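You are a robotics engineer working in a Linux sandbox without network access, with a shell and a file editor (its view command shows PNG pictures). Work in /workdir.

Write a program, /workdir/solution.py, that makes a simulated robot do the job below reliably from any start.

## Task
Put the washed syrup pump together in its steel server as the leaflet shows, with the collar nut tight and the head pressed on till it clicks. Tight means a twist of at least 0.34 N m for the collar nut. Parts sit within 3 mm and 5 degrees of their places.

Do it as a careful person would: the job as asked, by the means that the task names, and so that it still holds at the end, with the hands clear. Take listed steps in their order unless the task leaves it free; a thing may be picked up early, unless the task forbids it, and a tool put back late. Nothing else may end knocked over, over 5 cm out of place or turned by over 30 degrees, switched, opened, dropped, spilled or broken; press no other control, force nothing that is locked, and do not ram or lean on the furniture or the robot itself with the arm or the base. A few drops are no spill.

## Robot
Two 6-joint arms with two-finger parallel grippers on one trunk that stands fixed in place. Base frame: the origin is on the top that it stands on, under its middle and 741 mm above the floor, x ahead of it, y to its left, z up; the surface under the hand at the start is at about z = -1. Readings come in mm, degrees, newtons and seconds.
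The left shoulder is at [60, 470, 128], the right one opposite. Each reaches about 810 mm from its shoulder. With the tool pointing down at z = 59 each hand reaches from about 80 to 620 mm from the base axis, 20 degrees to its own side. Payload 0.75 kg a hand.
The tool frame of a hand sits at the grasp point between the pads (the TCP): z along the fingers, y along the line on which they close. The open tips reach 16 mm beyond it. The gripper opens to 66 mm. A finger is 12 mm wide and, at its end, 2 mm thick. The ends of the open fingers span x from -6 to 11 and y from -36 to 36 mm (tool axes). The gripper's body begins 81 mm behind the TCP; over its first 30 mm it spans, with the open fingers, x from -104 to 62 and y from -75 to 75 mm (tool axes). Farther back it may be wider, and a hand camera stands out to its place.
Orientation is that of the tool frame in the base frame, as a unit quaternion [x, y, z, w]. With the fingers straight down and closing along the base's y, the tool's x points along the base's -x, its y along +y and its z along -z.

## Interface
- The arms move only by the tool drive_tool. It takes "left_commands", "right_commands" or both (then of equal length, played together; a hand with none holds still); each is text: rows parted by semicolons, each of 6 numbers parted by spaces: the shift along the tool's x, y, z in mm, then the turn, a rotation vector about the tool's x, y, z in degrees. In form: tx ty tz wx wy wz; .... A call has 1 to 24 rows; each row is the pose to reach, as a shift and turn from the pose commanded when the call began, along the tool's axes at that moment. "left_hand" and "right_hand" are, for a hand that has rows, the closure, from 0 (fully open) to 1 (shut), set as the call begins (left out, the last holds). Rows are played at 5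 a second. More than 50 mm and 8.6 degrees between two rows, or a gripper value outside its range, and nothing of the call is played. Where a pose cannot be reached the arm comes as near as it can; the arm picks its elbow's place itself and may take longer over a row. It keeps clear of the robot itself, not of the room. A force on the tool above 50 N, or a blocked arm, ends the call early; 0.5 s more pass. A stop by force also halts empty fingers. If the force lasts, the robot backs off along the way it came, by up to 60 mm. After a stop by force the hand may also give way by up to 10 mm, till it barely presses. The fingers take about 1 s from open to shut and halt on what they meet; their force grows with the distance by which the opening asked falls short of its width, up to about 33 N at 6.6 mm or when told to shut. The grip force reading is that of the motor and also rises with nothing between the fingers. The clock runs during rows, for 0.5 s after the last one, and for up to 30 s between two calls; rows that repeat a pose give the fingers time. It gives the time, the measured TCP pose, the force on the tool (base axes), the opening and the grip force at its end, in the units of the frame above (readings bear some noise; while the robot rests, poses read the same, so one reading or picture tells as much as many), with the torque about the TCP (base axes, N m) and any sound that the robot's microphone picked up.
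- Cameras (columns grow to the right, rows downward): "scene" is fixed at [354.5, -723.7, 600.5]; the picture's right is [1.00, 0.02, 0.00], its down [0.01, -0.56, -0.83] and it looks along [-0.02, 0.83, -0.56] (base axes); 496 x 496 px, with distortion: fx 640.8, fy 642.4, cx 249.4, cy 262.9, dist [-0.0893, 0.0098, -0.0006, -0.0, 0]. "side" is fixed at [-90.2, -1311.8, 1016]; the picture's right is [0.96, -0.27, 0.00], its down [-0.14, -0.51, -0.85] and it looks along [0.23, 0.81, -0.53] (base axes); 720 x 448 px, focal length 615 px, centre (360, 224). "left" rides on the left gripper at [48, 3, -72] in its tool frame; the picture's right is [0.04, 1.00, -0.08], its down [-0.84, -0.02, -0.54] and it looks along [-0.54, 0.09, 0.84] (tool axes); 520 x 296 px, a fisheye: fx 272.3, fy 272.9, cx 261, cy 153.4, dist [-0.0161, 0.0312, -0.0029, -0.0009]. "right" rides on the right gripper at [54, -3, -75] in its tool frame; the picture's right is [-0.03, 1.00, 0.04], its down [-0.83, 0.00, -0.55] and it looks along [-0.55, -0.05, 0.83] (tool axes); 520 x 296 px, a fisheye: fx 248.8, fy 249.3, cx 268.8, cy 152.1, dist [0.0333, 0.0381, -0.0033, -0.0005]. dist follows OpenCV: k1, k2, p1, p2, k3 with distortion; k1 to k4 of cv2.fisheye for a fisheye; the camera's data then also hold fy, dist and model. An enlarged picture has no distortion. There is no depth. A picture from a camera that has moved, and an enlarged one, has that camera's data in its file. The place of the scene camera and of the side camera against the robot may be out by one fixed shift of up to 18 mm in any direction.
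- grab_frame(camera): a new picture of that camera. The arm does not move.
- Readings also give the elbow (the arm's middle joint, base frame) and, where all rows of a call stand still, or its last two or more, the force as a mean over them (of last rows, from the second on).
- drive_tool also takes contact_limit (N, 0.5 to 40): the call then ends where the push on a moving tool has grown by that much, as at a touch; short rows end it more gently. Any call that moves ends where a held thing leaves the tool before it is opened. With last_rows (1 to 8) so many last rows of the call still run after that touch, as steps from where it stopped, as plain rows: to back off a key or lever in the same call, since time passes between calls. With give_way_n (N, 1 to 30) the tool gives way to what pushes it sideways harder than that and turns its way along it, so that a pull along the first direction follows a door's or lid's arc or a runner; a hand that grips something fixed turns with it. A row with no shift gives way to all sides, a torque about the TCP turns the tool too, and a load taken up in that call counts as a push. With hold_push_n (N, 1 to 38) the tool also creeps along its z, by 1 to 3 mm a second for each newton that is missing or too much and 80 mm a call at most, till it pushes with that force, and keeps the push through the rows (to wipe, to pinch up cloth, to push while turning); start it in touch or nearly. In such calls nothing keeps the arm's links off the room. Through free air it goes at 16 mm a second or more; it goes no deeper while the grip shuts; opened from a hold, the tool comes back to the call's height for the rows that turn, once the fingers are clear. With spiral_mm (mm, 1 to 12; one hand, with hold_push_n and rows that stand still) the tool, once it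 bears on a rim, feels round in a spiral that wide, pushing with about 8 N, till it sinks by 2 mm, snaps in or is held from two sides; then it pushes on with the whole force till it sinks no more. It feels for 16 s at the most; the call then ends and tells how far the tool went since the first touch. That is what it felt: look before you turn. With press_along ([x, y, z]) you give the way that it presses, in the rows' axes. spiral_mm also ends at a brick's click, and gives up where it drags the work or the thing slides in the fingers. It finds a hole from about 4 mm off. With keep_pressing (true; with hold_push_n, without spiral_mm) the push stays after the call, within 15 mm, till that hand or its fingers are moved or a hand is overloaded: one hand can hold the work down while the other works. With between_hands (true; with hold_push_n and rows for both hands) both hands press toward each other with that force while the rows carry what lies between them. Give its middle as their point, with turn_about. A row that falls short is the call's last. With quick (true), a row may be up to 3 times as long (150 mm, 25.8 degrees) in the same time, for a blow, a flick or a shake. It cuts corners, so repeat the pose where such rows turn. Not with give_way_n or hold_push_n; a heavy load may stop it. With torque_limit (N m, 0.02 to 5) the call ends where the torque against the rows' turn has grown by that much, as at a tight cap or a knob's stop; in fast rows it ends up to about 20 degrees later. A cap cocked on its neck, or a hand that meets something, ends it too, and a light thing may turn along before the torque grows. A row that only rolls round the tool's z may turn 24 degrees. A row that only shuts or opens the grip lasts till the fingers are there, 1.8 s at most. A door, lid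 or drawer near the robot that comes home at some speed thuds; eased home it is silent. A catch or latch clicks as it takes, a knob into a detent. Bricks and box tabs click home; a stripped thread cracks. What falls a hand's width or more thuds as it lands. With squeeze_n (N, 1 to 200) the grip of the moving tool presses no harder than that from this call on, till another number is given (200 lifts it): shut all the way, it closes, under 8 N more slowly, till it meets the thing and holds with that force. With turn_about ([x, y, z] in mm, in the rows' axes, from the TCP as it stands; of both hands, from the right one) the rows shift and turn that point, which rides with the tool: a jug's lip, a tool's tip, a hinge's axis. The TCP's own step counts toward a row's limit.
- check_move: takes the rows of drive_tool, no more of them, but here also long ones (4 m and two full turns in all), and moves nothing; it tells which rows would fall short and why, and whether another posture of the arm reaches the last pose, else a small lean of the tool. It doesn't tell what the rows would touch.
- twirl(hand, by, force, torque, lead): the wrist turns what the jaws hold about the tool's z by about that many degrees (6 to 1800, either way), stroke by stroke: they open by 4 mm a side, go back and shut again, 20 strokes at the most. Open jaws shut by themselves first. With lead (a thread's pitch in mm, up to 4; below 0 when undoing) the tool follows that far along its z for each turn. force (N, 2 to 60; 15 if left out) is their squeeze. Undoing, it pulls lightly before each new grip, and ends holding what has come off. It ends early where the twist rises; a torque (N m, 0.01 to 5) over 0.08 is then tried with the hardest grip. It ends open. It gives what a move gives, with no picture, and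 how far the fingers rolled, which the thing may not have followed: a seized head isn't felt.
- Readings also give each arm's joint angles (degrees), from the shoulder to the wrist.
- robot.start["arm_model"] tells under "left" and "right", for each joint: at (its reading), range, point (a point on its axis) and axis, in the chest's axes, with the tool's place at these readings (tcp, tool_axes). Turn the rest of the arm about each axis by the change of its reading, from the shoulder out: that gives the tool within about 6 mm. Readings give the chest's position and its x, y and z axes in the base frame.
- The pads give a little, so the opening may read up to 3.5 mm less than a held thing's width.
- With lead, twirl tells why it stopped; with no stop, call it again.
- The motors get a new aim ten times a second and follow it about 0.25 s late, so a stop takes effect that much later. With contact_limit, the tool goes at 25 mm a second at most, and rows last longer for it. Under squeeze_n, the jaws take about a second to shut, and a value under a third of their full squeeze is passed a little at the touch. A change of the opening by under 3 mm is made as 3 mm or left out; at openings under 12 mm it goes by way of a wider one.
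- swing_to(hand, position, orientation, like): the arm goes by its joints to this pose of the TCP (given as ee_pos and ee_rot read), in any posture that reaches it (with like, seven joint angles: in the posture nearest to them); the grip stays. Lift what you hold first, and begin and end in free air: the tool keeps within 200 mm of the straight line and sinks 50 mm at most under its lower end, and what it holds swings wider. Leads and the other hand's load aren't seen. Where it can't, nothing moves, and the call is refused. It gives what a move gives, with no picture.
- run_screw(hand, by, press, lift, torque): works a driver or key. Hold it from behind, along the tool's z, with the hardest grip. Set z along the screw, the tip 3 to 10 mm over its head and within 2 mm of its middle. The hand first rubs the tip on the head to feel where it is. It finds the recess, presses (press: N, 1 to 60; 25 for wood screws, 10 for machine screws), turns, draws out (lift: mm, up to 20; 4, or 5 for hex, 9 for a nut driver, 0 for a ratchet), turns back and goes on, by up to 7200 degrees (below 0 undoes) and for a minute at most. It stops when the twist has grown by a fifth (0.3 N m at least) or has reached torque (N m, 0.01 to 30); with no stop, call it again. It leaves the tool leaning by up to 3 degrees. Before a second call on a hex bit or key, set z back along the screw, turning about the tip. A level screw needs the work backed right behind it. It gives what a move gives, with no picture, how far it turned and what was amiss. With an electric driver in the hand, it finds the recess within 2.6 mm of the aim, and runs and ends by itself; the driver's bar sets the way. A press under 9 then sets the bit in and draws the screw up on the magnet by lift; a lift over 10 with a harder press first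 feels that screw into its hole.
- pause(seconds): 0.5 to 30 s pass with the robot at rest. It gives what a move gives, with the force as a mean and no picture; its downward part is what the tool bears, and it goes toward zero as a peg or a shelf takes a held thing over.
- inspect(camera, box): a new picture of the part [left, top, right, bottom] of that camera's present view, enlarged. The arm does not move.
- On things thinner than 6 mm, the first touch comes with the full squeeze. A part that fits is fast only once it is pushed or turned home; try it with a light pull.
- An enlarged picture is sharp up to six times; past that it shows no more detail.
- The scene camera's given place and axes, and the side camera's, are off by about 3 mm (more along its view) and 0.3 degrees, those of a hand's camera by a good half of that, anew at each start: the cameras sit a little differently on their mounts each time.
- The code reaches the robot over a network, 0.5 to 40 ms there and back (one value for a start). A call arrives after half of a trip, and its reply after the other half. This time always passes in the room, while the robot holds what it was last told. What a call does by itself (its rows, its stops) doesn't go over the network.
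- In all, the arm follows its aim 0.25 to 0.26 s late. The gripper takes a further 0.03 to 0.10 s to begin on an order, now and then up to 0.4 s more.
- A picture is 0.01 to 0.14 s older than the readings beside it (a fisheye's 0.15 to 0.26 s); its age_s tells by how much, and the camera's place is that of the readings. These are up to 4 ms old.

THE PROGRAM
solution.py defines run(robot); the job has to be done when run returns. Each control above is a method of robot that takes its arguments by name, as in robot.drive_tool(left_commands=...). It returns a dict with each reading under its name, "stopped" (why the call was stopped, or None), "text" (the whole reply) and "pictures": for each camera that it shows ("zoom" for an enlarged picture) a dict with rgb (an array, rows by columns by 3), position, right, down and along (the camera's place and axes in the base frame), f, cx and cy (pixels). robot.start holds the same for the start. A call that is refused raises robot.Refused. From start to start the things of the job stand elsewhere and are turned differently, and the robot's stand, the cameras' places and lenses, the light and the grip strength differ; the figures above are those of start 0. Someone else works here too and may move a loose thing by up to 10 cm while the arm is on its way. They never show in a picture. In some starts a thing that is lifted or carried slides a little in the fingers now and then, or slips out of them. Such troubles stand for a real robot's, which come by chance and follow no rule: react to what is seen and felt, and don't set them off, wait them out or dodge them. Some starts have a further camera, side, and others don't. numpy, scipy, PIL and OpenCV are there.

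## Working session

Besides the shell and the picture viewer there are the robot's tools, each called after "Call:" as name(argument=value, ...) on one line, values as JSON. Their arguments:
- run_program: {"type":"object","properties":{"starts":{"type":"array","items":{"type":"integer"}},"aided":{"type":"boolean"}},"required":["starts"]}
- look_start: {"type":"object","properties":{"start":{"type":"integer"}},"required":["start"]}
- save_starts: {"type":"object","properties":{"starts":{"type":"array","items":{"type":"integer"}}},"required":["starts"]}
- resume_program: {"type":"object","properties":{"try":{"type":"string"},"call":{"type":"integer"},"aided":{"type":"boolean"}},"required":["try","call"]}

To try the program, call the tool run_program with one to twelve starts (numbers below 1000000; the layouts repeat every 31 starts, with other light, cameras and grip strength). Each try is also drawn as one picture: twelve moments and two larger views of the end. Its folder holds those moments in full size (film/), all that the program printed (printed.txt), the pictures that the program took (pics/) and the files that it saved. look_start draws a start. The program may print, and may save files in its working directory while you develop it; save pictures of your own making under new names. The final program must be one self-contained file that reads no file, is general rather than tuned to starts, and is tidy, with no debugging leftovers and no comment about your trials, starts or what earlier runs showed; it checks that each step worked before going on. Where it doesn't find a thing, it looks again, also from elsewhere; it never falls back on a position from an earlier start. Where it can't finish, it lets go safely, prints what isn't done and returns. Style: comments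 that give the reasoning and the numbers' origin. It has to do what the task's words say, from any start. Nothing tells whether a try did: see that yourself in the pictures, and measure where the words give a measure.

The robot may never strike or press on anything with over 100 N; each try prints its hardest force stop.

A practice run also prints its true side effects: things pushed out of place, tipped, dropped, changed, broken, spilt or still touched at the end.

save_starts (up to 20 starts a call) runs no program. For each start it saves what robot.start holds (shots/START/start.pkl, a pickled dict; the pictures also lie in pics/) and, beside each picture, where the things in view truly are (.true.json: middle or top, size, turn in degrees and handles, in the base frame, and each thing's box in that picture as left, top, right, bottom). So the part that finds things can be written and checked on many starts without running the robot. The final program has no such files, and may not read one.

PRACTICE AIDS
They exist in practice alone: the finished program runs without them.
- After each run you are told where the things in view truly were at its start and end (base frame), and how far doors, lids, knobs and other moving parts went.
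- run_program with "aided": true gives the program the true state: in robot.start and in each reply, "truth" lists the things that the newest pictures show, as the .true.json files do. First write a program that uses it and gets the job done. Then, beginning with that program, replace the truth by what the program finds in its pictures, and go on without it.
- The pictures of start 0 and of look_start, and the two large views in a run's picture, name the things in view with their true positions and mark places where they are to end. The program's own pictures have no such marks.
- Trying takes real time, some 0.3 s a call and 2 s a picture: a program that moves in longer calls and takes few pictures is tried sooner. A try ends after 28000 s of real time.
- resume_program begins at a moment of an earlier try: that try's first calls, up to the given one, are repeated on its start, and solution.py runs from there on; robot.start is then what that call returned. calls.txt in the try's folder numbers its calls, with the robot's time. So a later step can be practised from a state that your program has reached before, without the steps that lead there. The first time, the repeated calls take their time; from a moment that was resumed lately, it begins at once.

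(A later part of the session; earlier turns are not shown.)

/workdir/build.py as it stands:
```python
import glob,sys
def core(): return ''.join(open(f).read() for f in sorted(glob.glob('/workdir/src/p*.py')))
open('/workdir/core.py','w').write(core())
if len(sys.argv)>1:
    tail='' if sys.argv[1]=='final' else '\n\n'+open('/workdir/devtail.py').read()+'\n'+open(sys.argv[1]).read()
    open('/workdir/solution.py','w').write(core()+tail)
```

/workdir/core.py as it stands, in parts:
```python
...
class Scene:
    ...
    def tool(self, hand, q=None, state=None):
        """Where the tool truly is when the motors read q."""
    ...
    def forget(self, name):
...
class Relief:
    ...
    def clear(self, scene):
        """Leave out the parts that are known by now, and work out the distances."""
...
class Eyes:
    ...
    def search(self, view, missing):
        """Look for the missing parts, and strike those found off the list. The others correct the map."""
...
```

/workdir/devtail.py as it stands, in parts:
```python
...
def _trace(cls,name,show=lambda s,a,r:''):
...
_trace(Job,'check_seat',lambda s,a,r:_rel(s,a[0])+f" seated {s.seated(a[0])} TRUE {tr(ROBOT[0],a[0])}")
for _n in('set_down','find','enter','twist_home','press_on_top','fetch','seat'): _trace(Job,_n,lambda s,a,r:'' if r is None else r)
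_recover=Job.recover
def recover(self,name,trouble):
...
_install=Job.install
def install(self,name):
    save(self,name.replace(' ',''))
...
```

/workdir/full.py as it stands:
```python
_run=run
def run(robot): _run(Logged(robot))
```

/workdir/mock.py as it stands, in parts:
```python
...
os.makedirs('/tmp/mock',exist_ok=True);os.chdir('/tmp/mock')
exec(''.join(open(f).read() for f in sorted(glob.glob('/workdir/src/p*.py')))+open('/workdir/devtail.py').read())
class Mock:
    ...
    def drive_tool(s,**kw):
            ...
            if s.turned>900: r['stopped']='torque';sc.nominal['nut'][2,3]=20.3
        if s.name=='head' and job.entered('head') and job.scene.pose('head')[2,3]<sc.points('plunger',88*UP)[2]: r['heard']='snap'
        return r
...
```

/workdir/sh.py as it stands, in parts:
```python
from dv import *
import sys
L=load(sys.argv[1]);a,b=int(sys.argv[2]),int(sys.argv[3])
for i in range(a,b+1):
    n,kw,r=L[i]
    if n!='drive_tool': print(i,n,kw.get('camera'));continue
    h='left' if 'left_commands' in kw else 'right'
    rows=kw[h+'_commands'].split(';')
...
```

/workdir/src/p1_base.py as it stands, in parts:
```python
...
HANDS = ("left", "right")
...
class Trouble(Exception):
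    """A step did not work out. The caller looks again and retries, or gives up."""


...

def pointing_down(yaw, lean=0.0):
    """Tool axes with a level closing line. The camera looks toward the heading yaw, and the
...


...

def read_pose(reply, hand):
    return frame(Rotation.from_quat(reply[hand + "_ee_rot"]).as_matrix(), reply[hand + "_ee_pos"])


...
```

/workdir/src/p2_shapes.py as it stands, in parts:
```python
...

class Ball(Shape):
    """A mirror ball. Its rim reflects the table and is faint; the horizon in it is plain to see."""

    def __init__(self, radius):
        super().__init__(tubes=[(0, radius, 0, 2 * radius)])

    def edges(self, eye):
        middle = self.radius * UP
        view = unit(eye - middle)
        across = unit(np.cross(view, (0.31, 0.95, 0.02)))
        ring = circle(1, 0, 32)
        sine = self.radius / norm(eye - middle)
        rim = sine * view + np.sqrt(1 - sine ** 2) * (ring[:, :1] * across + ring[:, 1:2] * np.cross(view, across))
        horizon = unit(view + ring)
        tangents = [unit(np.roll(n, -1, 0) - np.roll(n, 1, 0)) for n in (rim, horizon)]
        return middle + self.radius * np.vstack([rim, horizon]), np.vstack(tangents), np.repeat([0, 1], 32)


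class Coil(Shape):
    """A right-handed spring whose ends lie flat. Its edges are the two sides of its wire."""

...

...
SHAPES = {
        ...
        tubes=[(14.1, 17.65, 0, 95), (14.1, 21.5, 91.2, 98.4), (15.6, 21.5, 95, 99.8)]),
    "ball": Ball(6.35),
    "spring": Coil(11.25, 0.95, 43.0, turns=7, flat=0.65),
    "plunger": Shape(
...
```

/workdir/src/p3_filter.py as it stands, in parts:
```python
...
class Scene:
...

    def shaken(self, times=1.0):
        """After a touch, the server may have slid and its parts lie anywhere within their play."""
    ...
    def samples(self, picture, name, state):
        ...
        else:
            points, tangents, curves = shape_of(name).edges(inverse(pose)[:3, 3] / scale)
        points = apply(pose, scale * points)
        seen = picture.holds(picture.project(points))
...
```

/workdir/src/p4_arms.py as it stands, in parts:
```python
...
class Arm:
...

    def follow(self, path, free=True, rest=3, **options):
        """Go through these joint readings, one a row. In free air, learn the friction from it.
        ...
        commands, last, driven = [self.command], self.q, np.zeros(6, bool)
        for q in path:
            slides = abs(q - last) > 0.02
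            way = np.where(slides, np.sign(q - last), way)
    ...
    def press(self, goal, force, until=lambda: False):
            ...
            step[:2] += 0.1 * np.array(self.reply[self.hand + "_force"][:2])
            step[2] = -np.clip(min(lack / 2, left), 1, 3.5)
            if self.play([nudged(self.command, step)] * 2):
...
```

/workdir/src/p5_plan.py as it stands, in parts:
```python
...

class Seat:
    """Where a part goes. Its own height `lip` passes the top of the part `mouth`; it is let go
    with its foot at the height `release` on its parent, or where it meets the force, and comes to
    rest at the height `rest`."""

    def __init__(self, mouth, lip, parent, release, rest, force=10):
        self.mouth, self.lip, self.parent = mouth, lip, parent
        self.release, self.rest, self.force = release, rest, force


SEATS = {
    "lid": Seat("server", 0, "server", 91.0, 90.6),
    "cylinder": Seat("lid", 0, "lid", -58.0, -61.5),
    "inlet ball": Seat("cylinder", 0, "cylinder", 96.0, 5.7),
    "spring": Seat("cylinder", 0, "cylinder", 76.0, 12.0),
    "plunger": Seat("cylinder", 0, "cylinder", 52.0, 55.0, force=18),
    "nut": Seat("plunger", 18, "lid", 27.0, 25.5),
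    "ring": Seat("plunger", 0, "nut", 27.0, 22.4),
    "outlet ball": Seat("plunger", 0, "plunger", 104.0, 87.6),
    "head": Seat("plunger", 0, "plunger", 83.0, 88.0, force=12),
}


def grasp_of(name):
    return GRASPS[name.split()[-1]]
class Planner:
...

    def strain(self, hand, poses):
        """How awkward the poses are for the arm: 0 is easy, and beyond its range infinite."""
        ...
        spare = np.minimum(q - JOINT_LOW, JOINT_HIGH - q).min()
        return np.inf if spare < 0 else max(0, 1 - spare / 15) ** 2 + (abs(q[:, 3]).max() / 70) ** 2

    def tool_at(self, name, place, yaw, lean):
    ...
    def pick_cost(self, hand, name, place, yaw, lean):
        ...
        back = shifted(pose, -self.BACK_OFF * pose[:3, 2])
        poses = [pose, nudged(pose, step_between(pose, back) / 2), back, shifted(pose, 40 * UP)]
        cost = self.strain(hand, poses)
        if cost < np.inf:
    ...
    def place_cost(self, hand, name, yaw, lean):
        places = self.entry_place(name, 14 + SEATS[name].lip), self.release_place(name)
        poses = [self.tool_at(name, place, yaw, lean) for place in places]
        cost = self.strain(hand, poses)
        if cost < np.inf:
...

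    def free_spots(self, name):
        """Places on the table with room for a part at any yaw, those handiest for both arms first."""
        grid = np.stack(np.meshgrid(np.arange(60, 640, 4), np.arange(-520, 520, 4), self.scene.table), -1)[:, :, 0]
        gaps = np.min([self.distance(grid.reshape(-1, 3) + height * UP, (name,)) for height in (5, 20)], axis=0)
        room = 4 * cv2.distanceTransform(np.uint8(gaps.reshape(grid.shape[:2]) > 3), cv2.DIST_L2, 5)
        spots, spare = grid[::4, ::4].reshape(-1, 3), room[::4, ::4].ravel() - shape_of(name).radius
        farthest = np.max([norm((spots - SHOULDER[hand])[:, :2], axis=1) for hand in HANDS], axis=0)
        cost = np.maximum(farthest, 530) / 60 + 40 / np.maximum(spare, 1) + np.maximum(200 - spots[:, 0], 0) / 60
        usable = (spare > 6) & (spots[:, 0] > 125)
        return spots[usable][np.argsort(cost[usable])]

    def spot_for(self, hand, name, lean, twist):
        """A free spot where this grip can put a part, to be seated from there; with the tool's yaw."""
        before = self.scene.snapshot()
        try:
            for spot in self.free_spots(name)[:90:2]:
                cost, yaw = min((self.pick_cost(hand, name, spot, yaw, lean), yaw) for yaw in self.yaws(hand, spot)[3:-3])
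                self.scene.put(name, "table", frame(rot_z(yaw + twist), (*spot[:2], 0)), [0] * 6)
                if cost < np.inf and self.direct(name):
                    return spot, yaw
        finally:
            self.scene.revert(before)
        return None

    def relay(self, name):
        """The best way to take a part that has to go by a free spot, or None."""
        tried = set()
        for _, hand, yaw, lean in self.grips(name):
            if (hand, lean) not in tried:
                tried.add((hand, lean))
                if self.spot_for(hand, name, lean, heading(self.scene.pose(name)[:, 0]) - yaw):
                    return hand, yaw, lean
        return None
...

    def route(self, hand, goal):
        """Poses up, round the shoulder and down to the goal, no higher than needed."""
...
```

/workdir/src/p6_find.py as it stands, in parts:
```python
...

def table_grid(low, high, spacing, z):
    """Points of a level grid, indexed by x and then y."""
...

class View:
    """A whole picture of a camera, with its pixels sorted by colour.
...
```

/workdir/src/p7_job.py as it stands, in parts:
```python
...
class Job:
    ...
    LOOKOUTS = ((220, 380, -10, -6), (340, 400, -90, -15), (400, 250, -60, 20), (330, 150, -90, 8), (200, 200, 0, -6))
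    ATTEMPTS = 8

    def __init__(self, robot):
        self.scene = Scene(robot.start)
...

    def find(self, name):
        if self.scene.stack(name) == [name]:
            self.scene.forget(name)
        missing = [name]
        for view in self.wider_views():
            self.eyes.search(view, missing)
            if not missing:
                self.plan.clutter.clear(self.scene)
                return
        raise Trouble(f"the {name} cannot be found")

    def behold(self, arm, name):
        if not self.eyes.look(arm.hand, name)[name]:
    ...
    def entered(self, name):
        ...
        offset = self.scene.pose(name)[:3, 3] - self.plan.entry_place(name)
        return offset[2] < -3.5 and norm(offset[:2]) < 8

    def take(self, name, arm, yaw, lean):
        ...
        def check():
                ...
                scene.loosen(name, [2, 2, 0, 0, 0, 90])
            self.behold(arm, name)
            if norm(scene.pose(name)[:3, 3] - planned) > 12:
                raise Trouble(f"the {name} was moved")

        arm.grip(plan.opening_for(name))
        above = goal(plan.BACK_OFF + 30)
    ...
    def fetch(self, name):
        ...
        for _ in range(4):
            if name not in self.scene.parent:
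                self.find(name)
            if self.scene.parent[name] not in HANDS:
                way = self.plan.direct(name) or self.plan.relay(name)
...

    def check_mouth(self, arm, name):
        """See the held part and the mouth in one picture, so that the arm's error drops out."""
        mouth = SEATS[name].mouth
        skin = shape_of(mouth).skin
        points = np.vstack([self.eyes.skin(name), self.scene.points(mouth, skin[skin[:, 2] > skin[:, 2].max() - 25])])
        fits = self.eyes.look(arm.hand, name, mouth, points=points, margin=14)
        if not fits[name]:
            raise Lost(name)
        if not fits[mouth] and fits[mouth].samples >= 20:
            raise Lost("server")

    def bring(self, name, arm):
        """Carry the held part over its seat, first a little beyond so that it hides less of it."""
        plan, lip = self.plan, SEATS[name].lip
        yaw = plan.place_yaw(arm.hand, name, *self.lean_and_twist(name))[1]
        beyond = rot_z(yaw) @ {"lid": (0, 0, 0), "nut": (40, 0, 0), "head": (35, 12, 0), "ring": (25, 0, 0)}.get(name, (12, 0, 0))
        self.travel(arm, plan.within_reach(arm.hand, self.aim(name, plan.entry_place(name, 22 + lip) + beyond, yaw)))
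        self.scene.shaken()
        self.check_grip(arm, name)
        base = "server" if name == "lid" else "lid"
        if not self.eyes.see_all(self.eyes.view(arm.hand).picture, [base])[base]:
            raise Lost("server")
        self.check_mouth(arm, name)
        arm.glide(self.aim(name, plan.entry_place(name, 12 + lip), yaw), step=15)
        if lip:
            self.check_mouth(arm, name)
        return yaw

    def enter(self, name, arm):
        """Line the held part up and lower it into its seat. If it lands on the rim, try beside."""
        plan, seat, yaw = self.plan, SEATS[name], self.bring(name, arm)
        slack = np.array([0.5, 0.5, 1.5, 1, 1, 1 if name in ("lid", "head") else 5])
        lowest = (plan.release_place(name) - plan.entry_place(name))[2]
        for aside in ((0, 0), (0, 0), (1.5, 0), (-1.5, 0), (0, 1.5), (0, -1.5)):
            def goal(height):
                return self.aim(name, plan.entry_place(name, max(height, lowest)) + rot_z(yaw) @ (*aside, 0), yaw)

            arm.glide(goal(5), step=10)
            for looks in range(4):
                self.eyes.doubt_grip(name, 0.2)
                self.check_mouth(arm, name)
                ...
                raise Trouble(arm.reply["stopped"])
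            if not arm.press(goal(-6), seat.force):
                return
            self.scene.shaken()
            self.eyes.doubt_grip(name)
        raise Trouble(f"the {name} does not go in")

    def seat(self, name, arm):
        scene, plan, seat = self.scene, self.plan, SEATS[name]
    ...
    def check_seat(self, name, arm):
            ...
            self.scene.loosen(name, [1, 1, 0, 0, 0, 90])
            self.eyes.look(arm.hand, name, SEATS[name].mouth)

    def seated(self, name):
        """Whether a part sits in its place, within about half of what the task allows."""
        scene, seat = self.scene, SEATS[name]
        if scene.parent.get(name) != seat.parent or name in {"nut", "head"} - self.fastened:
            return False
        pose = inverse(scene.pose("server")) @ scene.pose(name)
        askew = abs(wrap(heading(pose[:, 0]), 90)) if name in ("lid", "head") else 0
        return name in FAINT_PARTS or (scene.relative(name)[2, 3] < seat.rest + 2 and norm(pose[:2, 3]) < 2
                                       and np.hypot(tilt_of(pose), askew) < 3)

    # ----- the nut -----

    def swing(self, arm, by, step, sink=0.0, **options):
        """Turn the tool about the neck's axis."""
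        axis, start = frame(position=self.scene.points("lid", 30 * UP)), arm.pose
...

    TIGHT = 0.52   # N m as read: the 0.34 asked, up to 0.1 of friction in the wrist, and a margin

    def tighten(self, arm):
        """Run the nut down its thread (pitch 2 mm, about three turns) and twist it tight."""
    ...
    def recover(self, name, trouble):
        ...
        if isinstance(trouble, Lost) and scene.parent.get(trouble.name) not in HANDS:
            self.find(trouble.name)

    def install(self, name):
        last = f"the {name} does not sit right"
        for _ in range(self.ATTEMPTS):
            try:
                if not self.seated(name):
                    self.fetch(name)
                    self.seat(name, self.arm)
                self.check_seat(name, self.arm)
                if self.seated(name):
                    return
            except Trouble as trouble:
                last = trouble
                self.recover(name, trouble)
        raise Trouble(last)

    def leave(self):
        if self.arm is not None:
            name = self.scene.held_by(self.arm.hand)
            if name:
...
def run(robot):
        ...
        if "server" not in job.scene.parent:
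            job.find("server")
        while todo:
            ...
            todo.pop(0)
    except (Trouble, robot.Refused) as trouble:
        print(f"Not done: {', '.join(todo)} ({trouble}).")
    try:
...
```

```bash
cd /workdir && cat > ed.py <<'EOF'
def sub(path,*pairs):
    path='/workdir/'+path;s=open(path).read()
    for a,b in zip(pairs[::2],pairs[1::2]):
        assert s.count(a)==1,(s.count(a),a[:70]);s=s.replace(a,b)
    open(path,'w').write(s)
def swap(path,first,last,new):
    """replace from the start of `first` up to (not including) `last`"""
    path='/workdir/'+path;s=open(path).read();assert s.count(first)==1,(s.count(first),first)
    i=s.index(first);j=s.index(last,i+len(first)) if last else len(s);open(path,'w').write(s[:i]+new+s[j:])
EOF
python3 - <<'EOF'
from ed import *
sub('src/p1_base.py','''def read_pose(''','''def shoulder_load(q, weight):
    """Gravity's torque on the shoulder (N m) with this weight in the hand, for links of 2.2 kg in all.

    The shoulder lifts briskly up to about 9, and only at a creep by 10.9.
    """
    levers = np.sin(np.radians([q[1] + UPPER_ARM_SKEW, q[1] + q[2], q[1] + q[2] + q[4]]))
    return levers @ ((6.1, 3.44, 0.77) + weight * np.array([norm(UPPER_ARM), FOREARM, WRIST_TO_TCP]) / 1000)


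def weight_of(name):
    return 3.0 if name == "lid" else 0.5 if name else 0.0


def read_pose(''')
swap('src/p2_shapes.py','class Ball(Shape)','class Coil','''class Ball(Shape):
    """A mirror ball. On the table its rim is faint, but the horizon in it is plain to see."""

    def __init__(self, radius, on_table):
        super().__init__(tubes=[(0, radius, 0, 2 * radius)])
        self.on_table = on_table

    def edges(self, eye):
        middle = self.radius * UP
        view = unit(eye - middle)
        across = unit(np.cross(view, (0.31, 0.95, 0.02)))
        ring = circle(1, 0, 32 if self.on_table else 96)
        sine = self.radius / norm(eye - middle)
        rim = sine * view + np.sqrt(1 - sine ** 2) * (ring[:, :1] * across + ring[:, 1:2] * np.cross(view, across))
        curves = [rim, unit(view + ring)] if self.on_table else [rim]
        tangents = [unit(np.roll(curve, -1, 0) - np.roll(curve, 1, 0)) for curve in curves]
        return middle + self.radius * np.vstack(curves), np.vstack(tangents), np.arange(len(curves)).repeat(len(ring))


''')
sub('src/p2_shapes.py','''    "ball": Ball(6.35),
''','''    "ball": Ball(6.35, on_table=True), "lifted ball": Ball(6.35, on_table=False),
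''')
sub('src/p3_filter.py','''            points, tangents, curves = shape_of(name).edges(inverse(pose)[:3, 3] / scale)
''','''            lifted = name.endswith("ball") and self.parent[name] != "table"
            shape = SHAPES["lifted ball"] if lifted else shape_of(name)
            points, tangents, curves = shape.edges(inverse(pose)[:3, 3] / scale)
''','''    def shaken(''','''    def pin(self, name, height):
        """Learn from a part's lying flat and centred at this height on its parent, within its play."""
        slot = self.slot[name][:5]
        seat = frame(rot_z(heading(self.relative(name)[:, 0])), height * UP)
        gain = self.spread[:, slot] @ np.linalg.inv(self.spread[np.ix_(slot, slot)] + np.diag([0.4, 0.4, 0.3, 0.1, 0.1]) ** 2)
        self.state = self.state + gain @ step_between(self.relative(name), seat)[:5]
        self.spread = self.spread - gain @ self.spread[slot]

    def shaken(''')
sub('src/p4_arms.py','''        for q in path:
            slides =''','''        for q in self.paced(path):
            slides =''','''    def follow(''','''    def paced(self, path):
        """More rows where the shoulder lifts a long lever. If it lagged behind the elbow, the tool would dive."""
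        weight = weight_of(self.scene.held_by(self.hand))
        for last, q in itertools.pairwise([self.q, *path]):
            most = max(0.8, 2 * (10.4 - shoulder_load(last, weight)))
            yield from np.linspace(last, q, int(max(0, last[1] - q[1]) / most) + 2)[1:]

    def follow(''','''min(lack / 2, left), 1, 3.5)''','''min(lack / 2, left), 1, 5 if left > 20 else 3.5)''')
sub('src/p5_plan.py','''    def strain(self, hand, poses):''','''    def strain(self, hand, poses, holding=None):''',
'''        return np.inf if spare < 0 else max(0, 1 - spare / 15) ** 2 + (abs(q[:, 3]).max() / 70) ** 2
''','''        load = max(shoulder_load(joints, weight_of(holding)) for joints in q)
        if spare < 0 or load > 10.8:
            return np.inf
        return max(0, 1 - spare / 15) ** 2 + (abs(q[:, 3]).max() / 70) ** 2 + max(0, load - 9.3) ** 2
''','''40 * UP)]
        cost = self.strain(hand, poses)''','''40 * UP)]
        cost = self.strain(hand, poses, name)''','''in places]
        cost = self.strain(hand, poses)''','''in places]
        cost = self.strain(hand, poses, name)''')
swap('src/p5_plan.py','class Seat:','def grasp_of','''class Seat:
    """Where a part goes. Its own height `lip` passes the top of the part `mouth`, lined up to
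    within `slack`. It is let go with its foot at the height `release` on its parent, or where it
    meets the force, and comes to rest at the height `rest`."""

    def __init__(self, mouth, lip, parent, release, rest, force=10, slack=0.5):
        self.mouth, self.lip, self.parent = mouth, lip, parent
        self.release, self.rest, self.force, self.slack = release, rest, force, slack


SEATS = {
    "lid": Seat("server", 0, "server", 86.0, 90.6),
    "cylinder": Seat("lid", 0, "lid", -58.0, -61.5),
    "inlet ball": Seat("cylinder", 0, "cylinder", 96.0, 5.7, slack=1.5),
    "spring": Seat("cylinder", 0, "cylinder", 76.0, 12.0, slack=0.9),
    "plunger": Seat("cylinder", 0, "cylinder", 52.0, 55.0, force=18),
    "nut": Seat("plunger", 18, "lid", 27.0, 25.5),
    "ring": Seat("plunger", 0, "nut", 27.0, 22.4),
    "outlet ball": Seat("plunger", 0, "plunger", 104.0, 87.6, slack=0.9),
    "head": Seat("plunger", 0, "plunger", 83.0, 88.0, force=12),
}


''')
swap('src/p5_plan.py','    def free_spots','    def relay','''    def free_spots(self, name):
        """Places on the table with room for a part, those handiest for both arms first. With each
        come the points round it where something stands."""
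        grid, shape = table_grid((40, -520), (660, 520), 4, self.scene.table), shape_of(name)
        gaps = np.min([self.distance(grid.reshape(-1, 3) + height * UP, (name,)) for height in (5, 20)], axis=0)
        free = gaps.reshape(grid.shape[:2]) > 3
        room = 4 * cv2.distanceTransform(np.uint8(free), cv2.DIST_L2, 5)
        spots, spare = grid[::4, ::4].reshape(-1, 3), room[::4, ::4].ravel() - shape.girth
        farthest = np.max([norm((spots - SHOULDER[hand])[:, :2], axis=1) for hand in HANDS], axis=0)
        cost = np.maximum(farthest, 520) / 40 + 40 / np.maximum(spare, 1) + np.maximum(200 - spots[:, 0], 0) / 60
        usable = (spare > 7) & (spots[:, 0] > 125)
        for spot in spots[usable][np.argsort(cost[usable])]:
            yield spot, grid[~free][norm(grid[~free] - spot, axis=1) < shape.radius + 20] - spot

    def spot_for(self, hand, name, lean, twist):
        """A free spot where this grip can put a part, to be seated from there; with the tool's yaw."""
        def cost(spot, around, yaw):
            gap = shape_of(name).distance(around @ rot_z(yaw + twist) + 10 * UP).min(initial=20)
            return np.inf if gap < 7 else self.pick_cost(hand, name, spot, yaw, lean) + 10 / gap

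        before = self.scene.snapshot()
        try:
            for spot, around in itertools.islice(self.free_spots(name), 70):
                least, yaw = min((cost(spot, around, yaw), yaw) for yaw in self.yaws(hand, spot)[3:-3])
                self.scene.put(name, "table", frame(rot_z(yaw + twist), (*spot[:2], 0)), [0] * 6)
                if least < np.inf and self.direct(name):
                    return spot, yaw
        finally:
            self.scene.revert(before)
        return None

''')
s=open('src/p6_find.py').read();i=s.index('def table_grid');j=s.index('class View');f=s[i:j];open('src/p6_find.py','w').write(s[:i]+s[j:])
sub('src/p1_base.py','def pointing_down(',f+'def pointing_down(')
swap('src/p7_job.py','    def check_mouth','    def seat(self','''    def check_mouth(self, arm, name):
        """See the held part and the mouth in one picture, so that the arm's error drops out.

        The lid hides its mouth; there the other parts on the table serve as landmarks.
        """
        mouth = SEATS[name].mouth
        if name == "lid":
            fits = self.eyes.see_all(self.eyes.view(arm.hand).picture, [name])
        else:
            skin = shape_of(mouth).skin
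            top = self.scene.points(mouth, skin[skin[:, 2] > skin[:, 2].max() - 25])
            fits = self.eyes.look(arm.hand, name, mouth, points=np.vstack([self.eyes.skin(name), top]), margin=14)
            if not fits[mouth] and fits[mouth].samples >= 40:
                raise Lost("server")
        if not fits[name]:
            raise Lost(name)

    def bring(self, name, arm):
        """Carry the held part over its seat, first beyond or beside it so that it hides less of it."""
        plan, lip = self.plan, SEATS[name].lip
        yaw = plan.place_yaw(arm.hand, name, *self.lean_and_twist(name))[1]
        offsets = {"lid": [(0, 105), (0, -105)], "nut": [(40, 0)], "head": [(35, 12)], "ring": [(25, 0)]}.get(name, [(12, 0)])
        poses = [plan.within_reach(arm.hand, self.aim(name, plan.entry_place(name, 22 + lip) + rot_z(yaw) @ (*offset, 0), yaw))
                 for offset in offsets]
        self.travel(arm, plan.easiest(arm.hand, poses))
        self.scene.shaken()
        self.check_grip(arm, name)
        base = "server" if name == "lid" else "lid"
        if not self.eyes.see_all(self.eyes.view(arm.hand).picture, [base])[base]:
            raise Lost("server")
        if name == "lid":
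            self.behold(arm, "server")
            arm.glide(self.aim(name, plan.entry_place(name, 22), yaw), step=15)
        else:
            self.check_mouth(arm, name)
        arm.glide(self.aim(name, plan.entry_place(name, 12 + lip), yaw), step=15)
        if lip:
            self.check_mouth(arm, name)
        return yaw

    def enter(self, name, arm):
        """Line the held part up and lower it into its seat. If it lands on the rim, try beside."""
        plan, seat, yaw = self.plan, SEATS[name], self.bring(name, arm)
        slack = seat.slack * np.array([1, 1, 3, 2, 2, 2 if name in ("lid", "head") else 10])
        lowest = (plan.release_place(name) - plan.entry_place(name))[2]
        for aside in ((0, 0), (0, 0), (1.5, 0), (-1.5, 0), (0, 1.5), (0, -1.5)):
            def goal(height):
                return self.aim(name, plan.entry_place(name, max(height, lowest)) + rot_z(yaw) @ (*aside, 0), yaw)

            arm.glide(goal(5), step=10)
            for looks in range(4):
                self.eyes.doubt_grip(name, 0.2)
                self.check_mouth(arm, name)
                lip = apply(self.scene.relative(name), seat.lip * UP)
                if looks and norm(arm.miss(goal(3), lip) / slack) < 1.3:
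                    break
                arm.settle(goal(3), lip, slack)
            if lowest > 0:
                return
            if arm.glide(goal(-4), step=4, free=False):
                raise Trouble(arm.reply["stopped"])
            if not arm.press(goal(-5), seat.force):
                self.check_grip(arm, name)   # on the rim it may have tipped or slid in the fingers instead
                if self.entered(name):
                    return
            self.scene.shaken()
            self.eyes.doubt_grip(name)
        raise Trouble(f"the {name} does not go in")

''')
sub('src/p5_plan.py','''    def route(''','''    def easiest(self, hand, poses):
        """Of some poses for a loaded hand, the one with most room and least strain."""
        def cost(pose):
            room = self.room(hand, pose, self.scene.opening[hand], load=self.load_points(hand))
            return min(self.strain(hand, [pose], self.scene.held_by(hand)), 10) + 30 / max(room, 1)

        return min((pose for pose in poses if pose is not None), key=cost, default=None)

    def route(''')
sub('src/p7_job.py','''offset[2] < -3.5 and norm(offset[:2]) < 8
''','''offset[2] < -3 and norm(offset[:2]) < 8 and (name != "lid" or tilt_of(self.scene.pose(name)) < 2.5)
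''','''seat.force):
            arm.relax()
''','''seat.force):
            arm.relax()
        elif name == "lid":   # it is pushed past its seat, so something has to be felt there
            raise Lost("server")
''','''            self.behold(arm, name)
            return
''','''            self.behold(arm, name)
            if name in ("lid", "cylinder", "ring") and self.seated(name):
                self.scene.pin(name, SEATS[name].rest)
            return
''')
swap('src/p7_job.py','    def seated(','    # ----- the nut','''    def seated(self, name):
        """Whether a part sits in its place. The head shows the plunger's play most, so it decides on that."""
        scene, seat = self.scene, SEATS[name]
        if scene.parent.get(name) != seat.parent or name in {"nut", "head"} - self.fastened:
            return False
        if name in FAINT_PARTS:
            return True
        pose, on_parent = scene.pose(name), scene.relative(name)
        if name == "head":
            askew = wrap(heading(pose[:, 0]) - heading(scene.pose("server")[:, 0]), 90)
            return norm(pose[:2, 3] - scene.pose("lid")[:2, 3]) < 1.8 and np.hypot(tilt_of(pose), askew) < 3
        return on_parent[2, 3] < seat.rest + 3 and norm(on_parent[:2, 3]) < 3 and tilt_of(pose) < (2.5 if name == "lid" else 5)

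''')
EOF
python3 build.py full.py; cat t17.py | head -40
```

```text
from dv import *
import solution as S
s=pickle.load(open('shots/0/start.pkl','rb'));s['truth']=start_truth(0)
class R: start=s
job=S.Job(R);S.aid(job);sc=job.scene
for name in PARTS[1:]:
    t=time.time();w=job.plan.direct(name);print(name,w,round(time.time()-t,1))
    if w is None: t=time.time();print(job.plan.relay(name),round(time.time()-t,1))
    st=S.SEATS[name];sc.put(name,st.parent,frame(position=st.rest*UP),[0]*6)
```

```bash
cd /workdir && python3 - <<'EOF'
from ed import *
sub('src/p5_plan.py','"cylinder", 96.0, 5.7','"cylinder", 101.0, 5.7')
sub('mock.py',"        if s.name=='head' and","        if s.name=='lid' and sc.parent['lid'] in HANDS and job.entered('lid') and sc.pose('lid')[2,3]<sc.points('server',90.6*UP)[2]: r[h+'_force']=[0,0,15]\n        if s.name=='head' and")
EOF
python3 build.py full.py; time python3 mock.py 028_start31 028_start36; grep spot_for /tmp/mock/dev.txt
```

```text
#69 lid TROUBLE the server is not where it was
#0 spot_for left lid [[136.0, -72.0, -5.0], -67.0] 
#17 spot_for left lid [[136.0, -72.0, -5.0], -67.0] 
Traceback (most recent call last):
  File "<string>", line 2055, in install
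  File "<string>", line 2176, in g
  File "<string>", line 1902, in seat
Lost: the server is not where it was

During handling of the above exception, another exception occurred:

Traceback (most recent call last):
  File "/workdir/mock.py", line 39, in <module>
    for n in PARTS[1:]: m.name=n;job.install(n)
                                 ~~~~~~~~~~~^^^
  File "<string>", line 2205, in install
  File "<string>", line 2061, in install
  File "<string>", line 2199, in recover
  File "<string>", line 2047, in recover
  File "<string>", line 2176, in g
  File "<string>", line 1704, in find
  File "<string>", line 1692, in wider_views
  File "<string>", line 1661, in rise
  File "<string>", line 945, in glide
  File "<string>", line 933, in follow
  File "<string>", line 904, in play
  File "<string>", line 2105, in call
  File "/workdir/mock.py", line 26, in drive_tool
    if s.name=='lid' and sc.parent['lid'] in HANDS and job.entered('lid') and sc.pose('lid')[2,3]<sc.points('server',90.6*UP)[2]: r[h+'_force']=[0,0,15]
                                                       ~~~~~~~~~~~^^^^^^^
  File "<string>", line 1723, in entered
  File "<string>", line 1158, in entry_place
  File "<string>", line 617, in points
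  File "<string>", line 609, in pose
KeyError: 'server'

real	0m13.345s
user	0m13.453s
sys	0m0.064s
```

```bash
cd /workdir && python3 - <<'EOF'
from ed import *
sub('mock.py',"if s.name=='lid' and sc.parent['lid'] in HANDS and job.entered('lid') and sc.pose('lid')[2,3]<sc.points('server',90.6*UP)[2]: r[h+'_force']=[0,0,15]",
"""if s.name=='lid' and sc.parent['lid']==h and job.entered('lid'):
            deep=sc.points('server',90.6*UP)[2]-(sc.tool(h,q)@sc.relative('lid'))[2,3]
            if deep>0: r[h+'_force']=[0,0,15];r[h+'_ee_pos']=r[h+'_ee_pos']+deep*UP""")
swap('src/p7_job.py','    def find(self','    def behold','''    def find(self, name):
        if name != "server":   # the seats hang on the server, so it stays on the map till it is found anew
            self.scene.forget(name)
        missing = [name]
        for view in self.wider_views():
            self.eyes.search(view, missing)
            if not missing:
                self.plan.clutter.clear(self.scene)
                return
        raise Trouble(f"the {name} cannot be found")

''')
EOF
python3 build.py full.py; time python3 mock.py 028_start31 028_start36; grep spot_for /tmp/mock/dev.txt
```

```text
DONE calls 510 cpu 47 z 84.6 off [0. 0.] tilt 0.0 yaw -0.0
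028_start31 bad 0 t 46 relays ['lid', 'spr'] ['right [0, 149.0, -31.0]']
DONE calls 436 cpu 72 z 82.6 off [0. 0.] tilt 0.0 yaw 0.0
028_start36 bad 0 t 25 relays [] ['right [0, 115.0, -65.0]']
real	1m12.015s
user	1m12.036s
sys	0m0.100s
```

Call:
run_program(starts=[31,36], aided=true)

```text
start 31: the program ran to its end; ended at 980 s after 729 calls; force stops 0; side effects: none; picture: runs/030_start31/film.png
truly, at the start (base frame, mm): syrup server middle [210.0, -220.0, 48.0], turned 171.0 degrees; server lid middle [376.0, 213.0, 14.0], turned 129.0 degrees; pump cylinder middle [425.0, -15.0, 49.0], turned 98.0 degrees; valve ball middle [278.0, 126.0, 6.0], turned 143.0 degrees; pump spring middle [514.0, 163.0, 21.0], turned 98.0 degrees; pump plunger middle [325.0, 95.0, 50.0], turned 1.0 degrees; portion ring middle [374.0, -103.0, 6.0], turned -32.0 degrees; valve ball middle [211.0, -37.0, 6.0], turned 92.0 degrees; collar nut middle [409.0, -187.0, 10.0], turned -19.0 degrees; pump head middle [151.0, 29.0, 14.0], turned -66.0 degrees; ball rest middle [291.0, -3.0, 3.0], turned -94.0 degrees; scrap tray middle [334.0, -402.0, 9.0], turned -107.0 degrees; leaflet middle [652.0, 49.0, 123.0], turned -87.0 degrees; letter tile middle [293.0, 342.0, 6.0], turned -58.0 degrees; leaflet middle [597.0, -492.0, 123.0], turned -119.0 degrees; letter tile middle [206.0, 345.0, 6.0], turned -100.0 degrees
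truly, at the end (base frame, mm): syrup server middle [209.0, -219.0, 48.0], turned 170.0 degrees; server lid middle [210.0, -218.0, 104.0], turned 80.0 degrees; pump cylinder middle [210.0, -218.0, 78.0], turned 104.0 degrees; pump spring middle [211.0, -217.0, 61.0], turned 48.0 degrees; pump plunger middle [210.0, -218.0, 134.0], turned -7.0 degrees; portion ring middle [210.0, -218.0, 139.0], turned -22.0 degrees; collar nut middle [210.0, -218.0, 121.0], turned 111.0 degrees; pump head middle [206.0, -242.0, 185.0], turned -9.0 degrees; letter tile middle [204.0, 481.0, 6.0], turned -95.0 degrees; letter tile middle [342.0, 465.0, 6.0], turned -128.0 degrees; letter board middle [338.0, 704.0, 8.0], turned -87.0 degrees; letter tile middle [416.0, 483.0, 6.0], turned -83.0 degrees; letter tile middle [222.0, 407.0, 6.0], turned -1.0 degrees; scrap tray middle [334.0, -402.0, 9.0], turned -107.0 degrees; letter tile middle [385.0, 403.0, 6.0], turned 25.0 degrees; letter tile middle [483.0, 483.0, 6.0], turned -74.0 degrees
DONE calls 727 cpu 101 z 87.9 off [ 2.   -0.64] tilt 0.8 yaw 0.3

start 36: the program ran to its end; ended at 794 s after 579 calls; force stops 0; side effects: none; picture: runs/030_start36/film.png
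truly, at the start (base frame, mm): syrup server middle [243.0, -392.0, 40.0], turned 89.0 degrees; server lid middle [140.0, -49.0, 7.0], turned -3.0 degrees; pump cylinder middle [368.0, -25.0, 41.0], turned 155.0 degrees; valve ball middle [497.0, -202.0, -2.0], turned 160.0 degrees; pump spring middle [291.0, 33.0, 13.0], turned -4.0 degrees; pump plunger middle [406.0, -379.0, 42.0], turned -110.0 degrees; portion ring middle [136.0, -210.0, -1.0], turned -179.0 degrees; valve ball middle [446.0, -248.0, -2.0], turned 70.0 degrees; collar nut middle [389.0, -305.0, 3.0], turned 34.0 degrees; pump head middle [386.0, -482.0, 6.0], turned -145.0 degrees; letter board middle [366.0, 471.0, 1.0], turned -156.0 degrees; letter tile middle [438.0, 303.0, -1.0], turned -43.0 degrees; letter tile middle [300.0, 271.0, -1.0], turned -88.0 degrees; letter tile middle [541.0, 254.0, -1.0], turned -140.0 degrees; letter tile middle [351.0, 201.0, -1.0], turned -140.0 degrees; letter tile middle [487.0, 203.0, -1.0], turned -55.0 degrees
truly, at the end (base frame, mm): syrup server middle [245.0, -391.0, 40.0], turned 88.0 degrees; server lid middle [246.0, -390.0, 95.0], turned -92.0 degrees; pump cylinder middle [246.0, -390.0, 69.0], turned 124.0 degrees; pump spring middle [246.0, -391.0, 53.0], turned -49.0 degrees; pump plunger middle [246.0, -390.0, 124.0], turned -102.0 degrees; portion ring middle [246.0, -390.0, 129.0], turned 129.0 degrees; collar nut middle [246.0, -390.0, 111.0], turned -116.0 degrees; pump head middle [223.0, -389.0, 176.0], turned -92.0 degrees; letter board middle [366.0, 471.0, 1.0], turned -156.0 degrees; scrap tray middle [143.0, -629.0, 3.0], turned -85.0 degrees; leaflet middle [505.0, -746.0, 116.0], turned -107.0 degrees; letter tile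 middle [300.0, 271.0, -1.0], turned -88.0 degrees; letter tile middle [438.0, 303.0, -1.0], turned -43.0 degrees
DONE calls 577 cpu 72 z 88.3 off [1.72 0.62] tilt 0.4 yaw 0.0
```

```bash
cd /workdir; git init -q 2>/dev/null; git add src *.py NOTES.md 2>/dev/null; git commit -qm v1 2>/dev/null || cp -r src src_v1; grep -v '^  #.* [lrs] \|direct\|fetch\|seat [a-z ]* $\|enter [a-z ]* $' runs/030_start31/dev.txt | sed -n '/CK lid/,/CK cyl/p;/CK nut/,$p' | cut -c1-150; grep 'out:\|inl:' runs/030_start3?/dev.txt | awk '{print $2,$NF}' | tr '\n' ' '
```

```text
CK lid call 52
#52 spot_for left lid [[136.0, -72.0, -4.0], -67.0] 
#52 relay lid ['left', -39.0, 10] 
#70 take lid open 42.3 lean/twist [ 9.4 77.1] mid [4.2  0.18 8.96] 
#70 spot_for left lid [[136.0, -72.0, -3.0], -67.0] 
#82 press firm True miss [-0.49 -1.24  4.55 -0.73 -0.19  0.16] F [-0.9, -0.9, 11.2] 
#87 set_down lid  
#112 take lid open 42.7 lean/twist [  8.5 -69.4] mid [2.92 0.01 9.54] 
#122 check_mouth lid off [-0.76  1.7   5.21] tilt 0.2 
#124 check_mouth lid off [ 0.2  -0.45  3.26] tilt 0.6 
#127 press firm True miss [ 0.29 -0.19  1.79  0.02 -0.05  0.23] F [-5.6, -3.8, 15.8] 
#129 check_mouth lid off [-1.86  0.54  3.58] tilt 0.7 
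#133 check_mouth lid off [ 0.49 -0.13  3.09] tilt 0.7 
#141 press firm False miss [-0.52  0.77  0.6   0.58 -0.41 -0.55] F [-1.5, -5.3, 6.3] 
#144 check_mouth lid off [2.45 0.32 4.29] tilt 0.9 
#146 check_mouth lid off [1.87 0.14 3.37] tilt 0.5 
#149 press firm True miss [ 0.8   1.6   2.67  1.   -0.33  0.13] F [-1.2, -3.7, 18.1] 
#151 check_mouth lid off [-0.5   1.17  2.99] tilt 0.7 
#159 check_mouth lid off [-1.59 -0.24  3.28] tilt 0.4 
#161 press firm False miss [0.37 0.79 0.68 0.4  0.13 0.14] F [0.5, 1.4, 0.2] 
#166 press firm True miss [ 1.38  0.    2.89  0.2  -0.12  0.43] F [1.2, -4.6, 10.5] 
#172 check_seat lid z 91.3 off [-0.06 -0.66] tilt 0.5 yaw -0.2 seated True TRUE [([210.0, -220.0, 104.0], 81.0, 0, [89.0, 119.0])] 
CK cylinder call 172
CK nut call 440
#455 take nut open 53.5 lean/twist [ -0.2 -38.9] mid [3.2  0.06 8.72] 
#461 check_mouth nut off [40.58 -0.24 35.99] tilt 0.7 
#463 check_mouth nut off [ 0.18  1.29 29.17] tilt 0.2 
#465 check_mouth nut off [1.23 0.57 4.1 ] tilt 0.2 
#468 check_mouth nut off [-0.05 -0.06  2.42] tilt 0.1 
#470 press firm False miss [ 0.48  0.62  0.62  0.25  0.01 -0.29] F [0.5, 1.3, 2.3] 
#483 press firm False miss [-0.19  0.17  0.2  -0.12 -0.24  0.18] F [-0.4, 0.8, 2.4] 
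#484 stroke right [0, 149.0, -31.0] 
#493 regrip_nut z 23.5 off [ 0.26 -0.31] tilt 0.7 yaw 28.6 server 81.0 open 53.5 
#508 regrip_nut z 23.0 off [ 0.24 -0.3 ] tilt 0.3 yaw 28.6 server 81.0 open 53.5 
#524 regrip_nut z 22.0 off [ 0.25 -0.32] tilt 0.3 yaw 28.6 server 81.0 open 53.5 
#540 regrip_nut z 21.1 off [ 0.22 -0.31] tilt 0.2 yaw 28.6 server 80.9 open 53.5 
#551 regrip_nut z 20.2 off [ 0.21 -0.32] tilt 0.1 yaw 28.6 server 80.9 open 53.5 
#562 regrip_nut z 19.3 off [ 0.24 -0.32] tilt 0.1 yaw 28.6 server 81.0 open 53.5 
#563 heard None stopped stopped in row 17 (right hand): the torque grew by the amount asked; the commanded pose is now the measured on
#567 regrip_nut z 19.2 off [ 0.28 -0.32] tilt 0.2 yaw 28.6 server 81.0 open 52.8 
#571 press firm True miss [-0.01  0.    3.89  0.16 -0.01  0.  ] F [-4.6, -5.3, 17.8] 
#579 twist_home True 
#586 check_seat nut z 18.4 off [ 1.01 -0.33] tilt 0.2 yaw 28.9 seated True TRUE [([210.0, -218.0, 121.0], 111.0, 0, [109.0, 132.0])] 
CK ring call 586
#605 take ring open 28.3 lean/twist [  3.4 -49.3] mid [ 3.32 -0.02 11.51] 
#611 check_mouth ring off [24.51 -0.64 19.89] tilt 0.3 
#614 check_mouth ring off [-0.53 -0.71  5.75] tilt 0.2 
#620 check_mouth ring off [0.18 0.1  3.48] tilt 0.1 
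#622 press firm False miss [-0.5   0.44 -0.28 -0.17 -0.03  0.2 ] F [0.6, -0.1, 2.9] 
#635 press firm False miss [-0.5   0.1  -0.32  0.12  0.07  0.19] F [1.0, 1.2, 2.9] 
#640 check_seat ring z 22.6 off [ 1.04 -0.13] tilt 0.2 yaw 19.7 seated True TRUE [([210.0, -218.0, 139.0], -22.0, 0, [132.0, 145.0])] 
CK outletball call 640
#660 take outlet ball open 11.2 lean/twist [ 14.4 -69.6] mid [ 2.46 -0.1  12.9 ] 
#665 check_mouth outlet ball off [13.13  0.87 21.36] tilt 0.7 
#668 check_mouth outlet ball off [-0.16 -0.92  2.94] tilt 0.0 
#670 check_mouth outlet ball off [ 0.01 -0.7   1.92] tilt 0.1 
#670 press firm False miss [ 0.59 -0.35 -0.58 -0.13  0.05  0.  ] F [-0.5, 0.1, 1.9] 
#678 check_seat outlet ball z 87.3 off [ 1.57 -0.41] tilt 0.4 yaw -1.3 seated True TRUE [([210.0, -218.0, 176.0], 131.0, 8, [169.0, 184.0])] 
CK head call 678
#697 take head open 43.0 lean/twist [  8.8 171.2] mid [ 2.88 -0.04  9.01] 
#703 check_mouth head off [33.04 11.08 21.56] tilt 0.2 
#706 check_mouth head off [1.31 0.37 5.33] tilt 0.2 
#710 check_mouth head off [-0.19 -0.29  4.18] tilt 0.2 
#712 press firm False miss [ 0.57  0.44 -0.02 -0.18  0.01  0.07] F [-1.3, -1.2, 6.2] 
#718 heard snap stopped 
#718 press firm False miss [ 0.48  0.63  5.62  0.77 -0.03  0.18] F [-2.3, -3.3, 16.2] 
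#727 check_seat head z 87.9 off [ 2.   -0.64] tilt 0.8 yaw 0.3 seated True TRUE [([206.0, -242.0, 185.0], -9.0, 1, [170.0, 201.0])] 
#241 inl:86/64/0.7 #243 inl:92/64/0.6 #245 inl:92/64/0.4 #251 inl:97/60/0.4 #255 inl:100/60/0.0 #257 inl:90/60/0.2 #260 inl:92/60/0.6 #261 inl:92/60/0.4 #271 inl:100/96/1.0 #645 out:78/64/0.4 #647 out:89/64/0.5 #649 out:94/64/0.3 #660 out:91/58/0.5 #663 out:91/57/0.5 #665 out:89/57/0.2 #668 out:86/57/0.1 #670 out:93/57/0.1 #678 out:100/96/0.2 #162 inl:69/64/0.7 #164 inl:78/64/0.8 #166 inl:73/64/0.7 #175 inl:95/58/0.5 #179 inl:97/58/0.2 #181 inl:95/58/0.1 #184 inl:91/58/0.3 #185 inl:93/58/0.2 #195 inl:100/96/0.8 #503 out:94/64/0.8 #505 out:88/64/0.4 #507 out:92/64/0.4 #514 out:95/59/0.4 #517 out:93/59/0.1 #519 out:81/58/0.6 #522 out:69/58/0.5 #523 out:76/58/0.3 #533 out:100/96/0.2 
```

View /workdir/runs/030_start36/film.png

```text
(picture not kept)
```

```bash
cd /workdir && python3 - <<'EOF'
from ed import *
swap('src/p7_job.py','    def find(self','    def behold','''    def find(self, name):
        """Search the table for a part. Tells whether it was found."""
        if name != "server":   # the seats hang on the server, so it stays on the map till it is found anew
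            self.scene.forget(name)
        missing = [name]
        for view in self.wider_views():
            self.eyes.search(view, missing)
            if not missing:
                self.plan.clutter.clear(self.scene)
                break
        return not missing

    def need(self, name):
        if not self.find(name):
            raise GiveUp(f"the {name} cannot be found")

''')
sub('src/p1_base.py','''looks again and retries, or gives up."""
''','''looks again and retries."""


class GiveUp(Exception):
    """The job cannot be finished."""
''')
sub('src/p7_job.py','''            if name not in self.scene.parent:
                self.find(name)
''','''            if name not in self.scene.parent:
                self.need(name)
''','''        for aside in ((0, 0), (0, 0), (1.5, 0), (-1.5, 0), (0, 1.5), (0, -1.5)):
            def goal(height):
                return self.aim(name, plan.entry_place(name, max(height, lowest)) + rot_z(yaw) @ (*aside, 0), yaw)
''','''        asides, nudge = [np.zeros(3), *circle(1.3, 0, 6)], np.zeros(3)
        while asides:
            aside = asides.pop(0)

            def goal(height):
                return self.aim(name, plan.entry_place(name, max(height, lowest)) + aside, yaw)
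''','''            self.scene.shaken()
            self.eyes.doubt_grip(name)
        raise''','''            nudge += arm.reply[arm.hand + "_force"]   # the rim's chamfer pushes toward the middle
            asides.sort(key=lambda aside: -aside @ nudge)
            self.scene.shaken()
            self.eyes.doubt_grip(name)
        raise''','''            self.eyes.look(arm.hand, name, SEATS[name].mouth)
''','''            if not self.eyes.look(arm.hand, name, SEATS[name].mouth)[name] and not self.find(name):
                # It was let go over a dark bore and lies nowhere else, so it is in.
                self.scene.put(name, SEATS[name].parent, frame(position=SEATS[name].rest * UP), [1, 1, 1, 0, 0, 0])
''','''            self.find(trouble.name)
''','''            self.need(trouble.name)
''','''            job.find("server")''','''            job.need("server")''',
'''    except (Trouble, robot.Refused) as trouble:
        print(f"Not done''','''    except (GiveUp, Trouble, robot.Refused) as trouble:
        print(f"Not done''',
'''    TIGHT = 0.52   # N m as read: the 0.34 asked, up to 0.1 of friction in the wrist, and a margin

''','','''    ATTEMPTS = 8
''','''    ATTEMPTS = 8
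    TIGHT = 0.52   # N m as read: the 0.34 asked, up to 0.1 of friction in the wrist, and a margin
''')
swap('src/p7_job.py','    def install(','    def leave','''    def install(self, name):
        trouble = None
        for _ in range(self.ATTEMPTS):
            try:
                if trouble:
                    self.recover(name, trouble)
                    trouble = None
                if not self.seated(name):
                    self.fetch(name)
                    self.seat(name, self.arm)
                self.check_seat(name, self.arm)
                if self.seated(name):
                    return
            except Trouble as new:
                trouble = new
        raise GiveUp(trouble or f"the {name} does not sit right")

''')
sub('devtail.py',"""for _n in('set_down',""","""_trace(Job,'twist_home',lambda s,a,r:f"M {s.arm.reply[s.arm.hand+'_moment']}")
for _n in('set_down',""")
EOF
python3 build.py full.py; python3 mock.py 028_start36; python3 sh.py 030_start31 563 579 | awk '{print $1,$(NF-4),$(NF-3),$(NF-2)}' | tr '\n' ';'
cat > mon.sh <<'EOF'
while true; do echo $(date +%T) $(free -m | awk '/Mem/{print $3}') $(ps -eo pcpu,rss,comm --sort=-pcpu | head -5 | tail -4 | tr -s ' ' | tr '\n' '|'); sleep 120; done
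EOF
nohup bash mon.sh > mon.txt 2>&1 &
```

```text
DONE calls 436 cpu 25 z 82.6 off [0. 0.] tilt 0.0 yaw 0.0
028_start36 bad 0 t 24 relays [] ['right [0, 115.0, -65.0]']
563 53.5 stopped in;564 [-0.14, 0.05, 0.05];565 [-0.01, 0.03, 0.0];awk: cmd. line:1: (FILENAME=- FNR=4) fatal: attempt to access field -1
```

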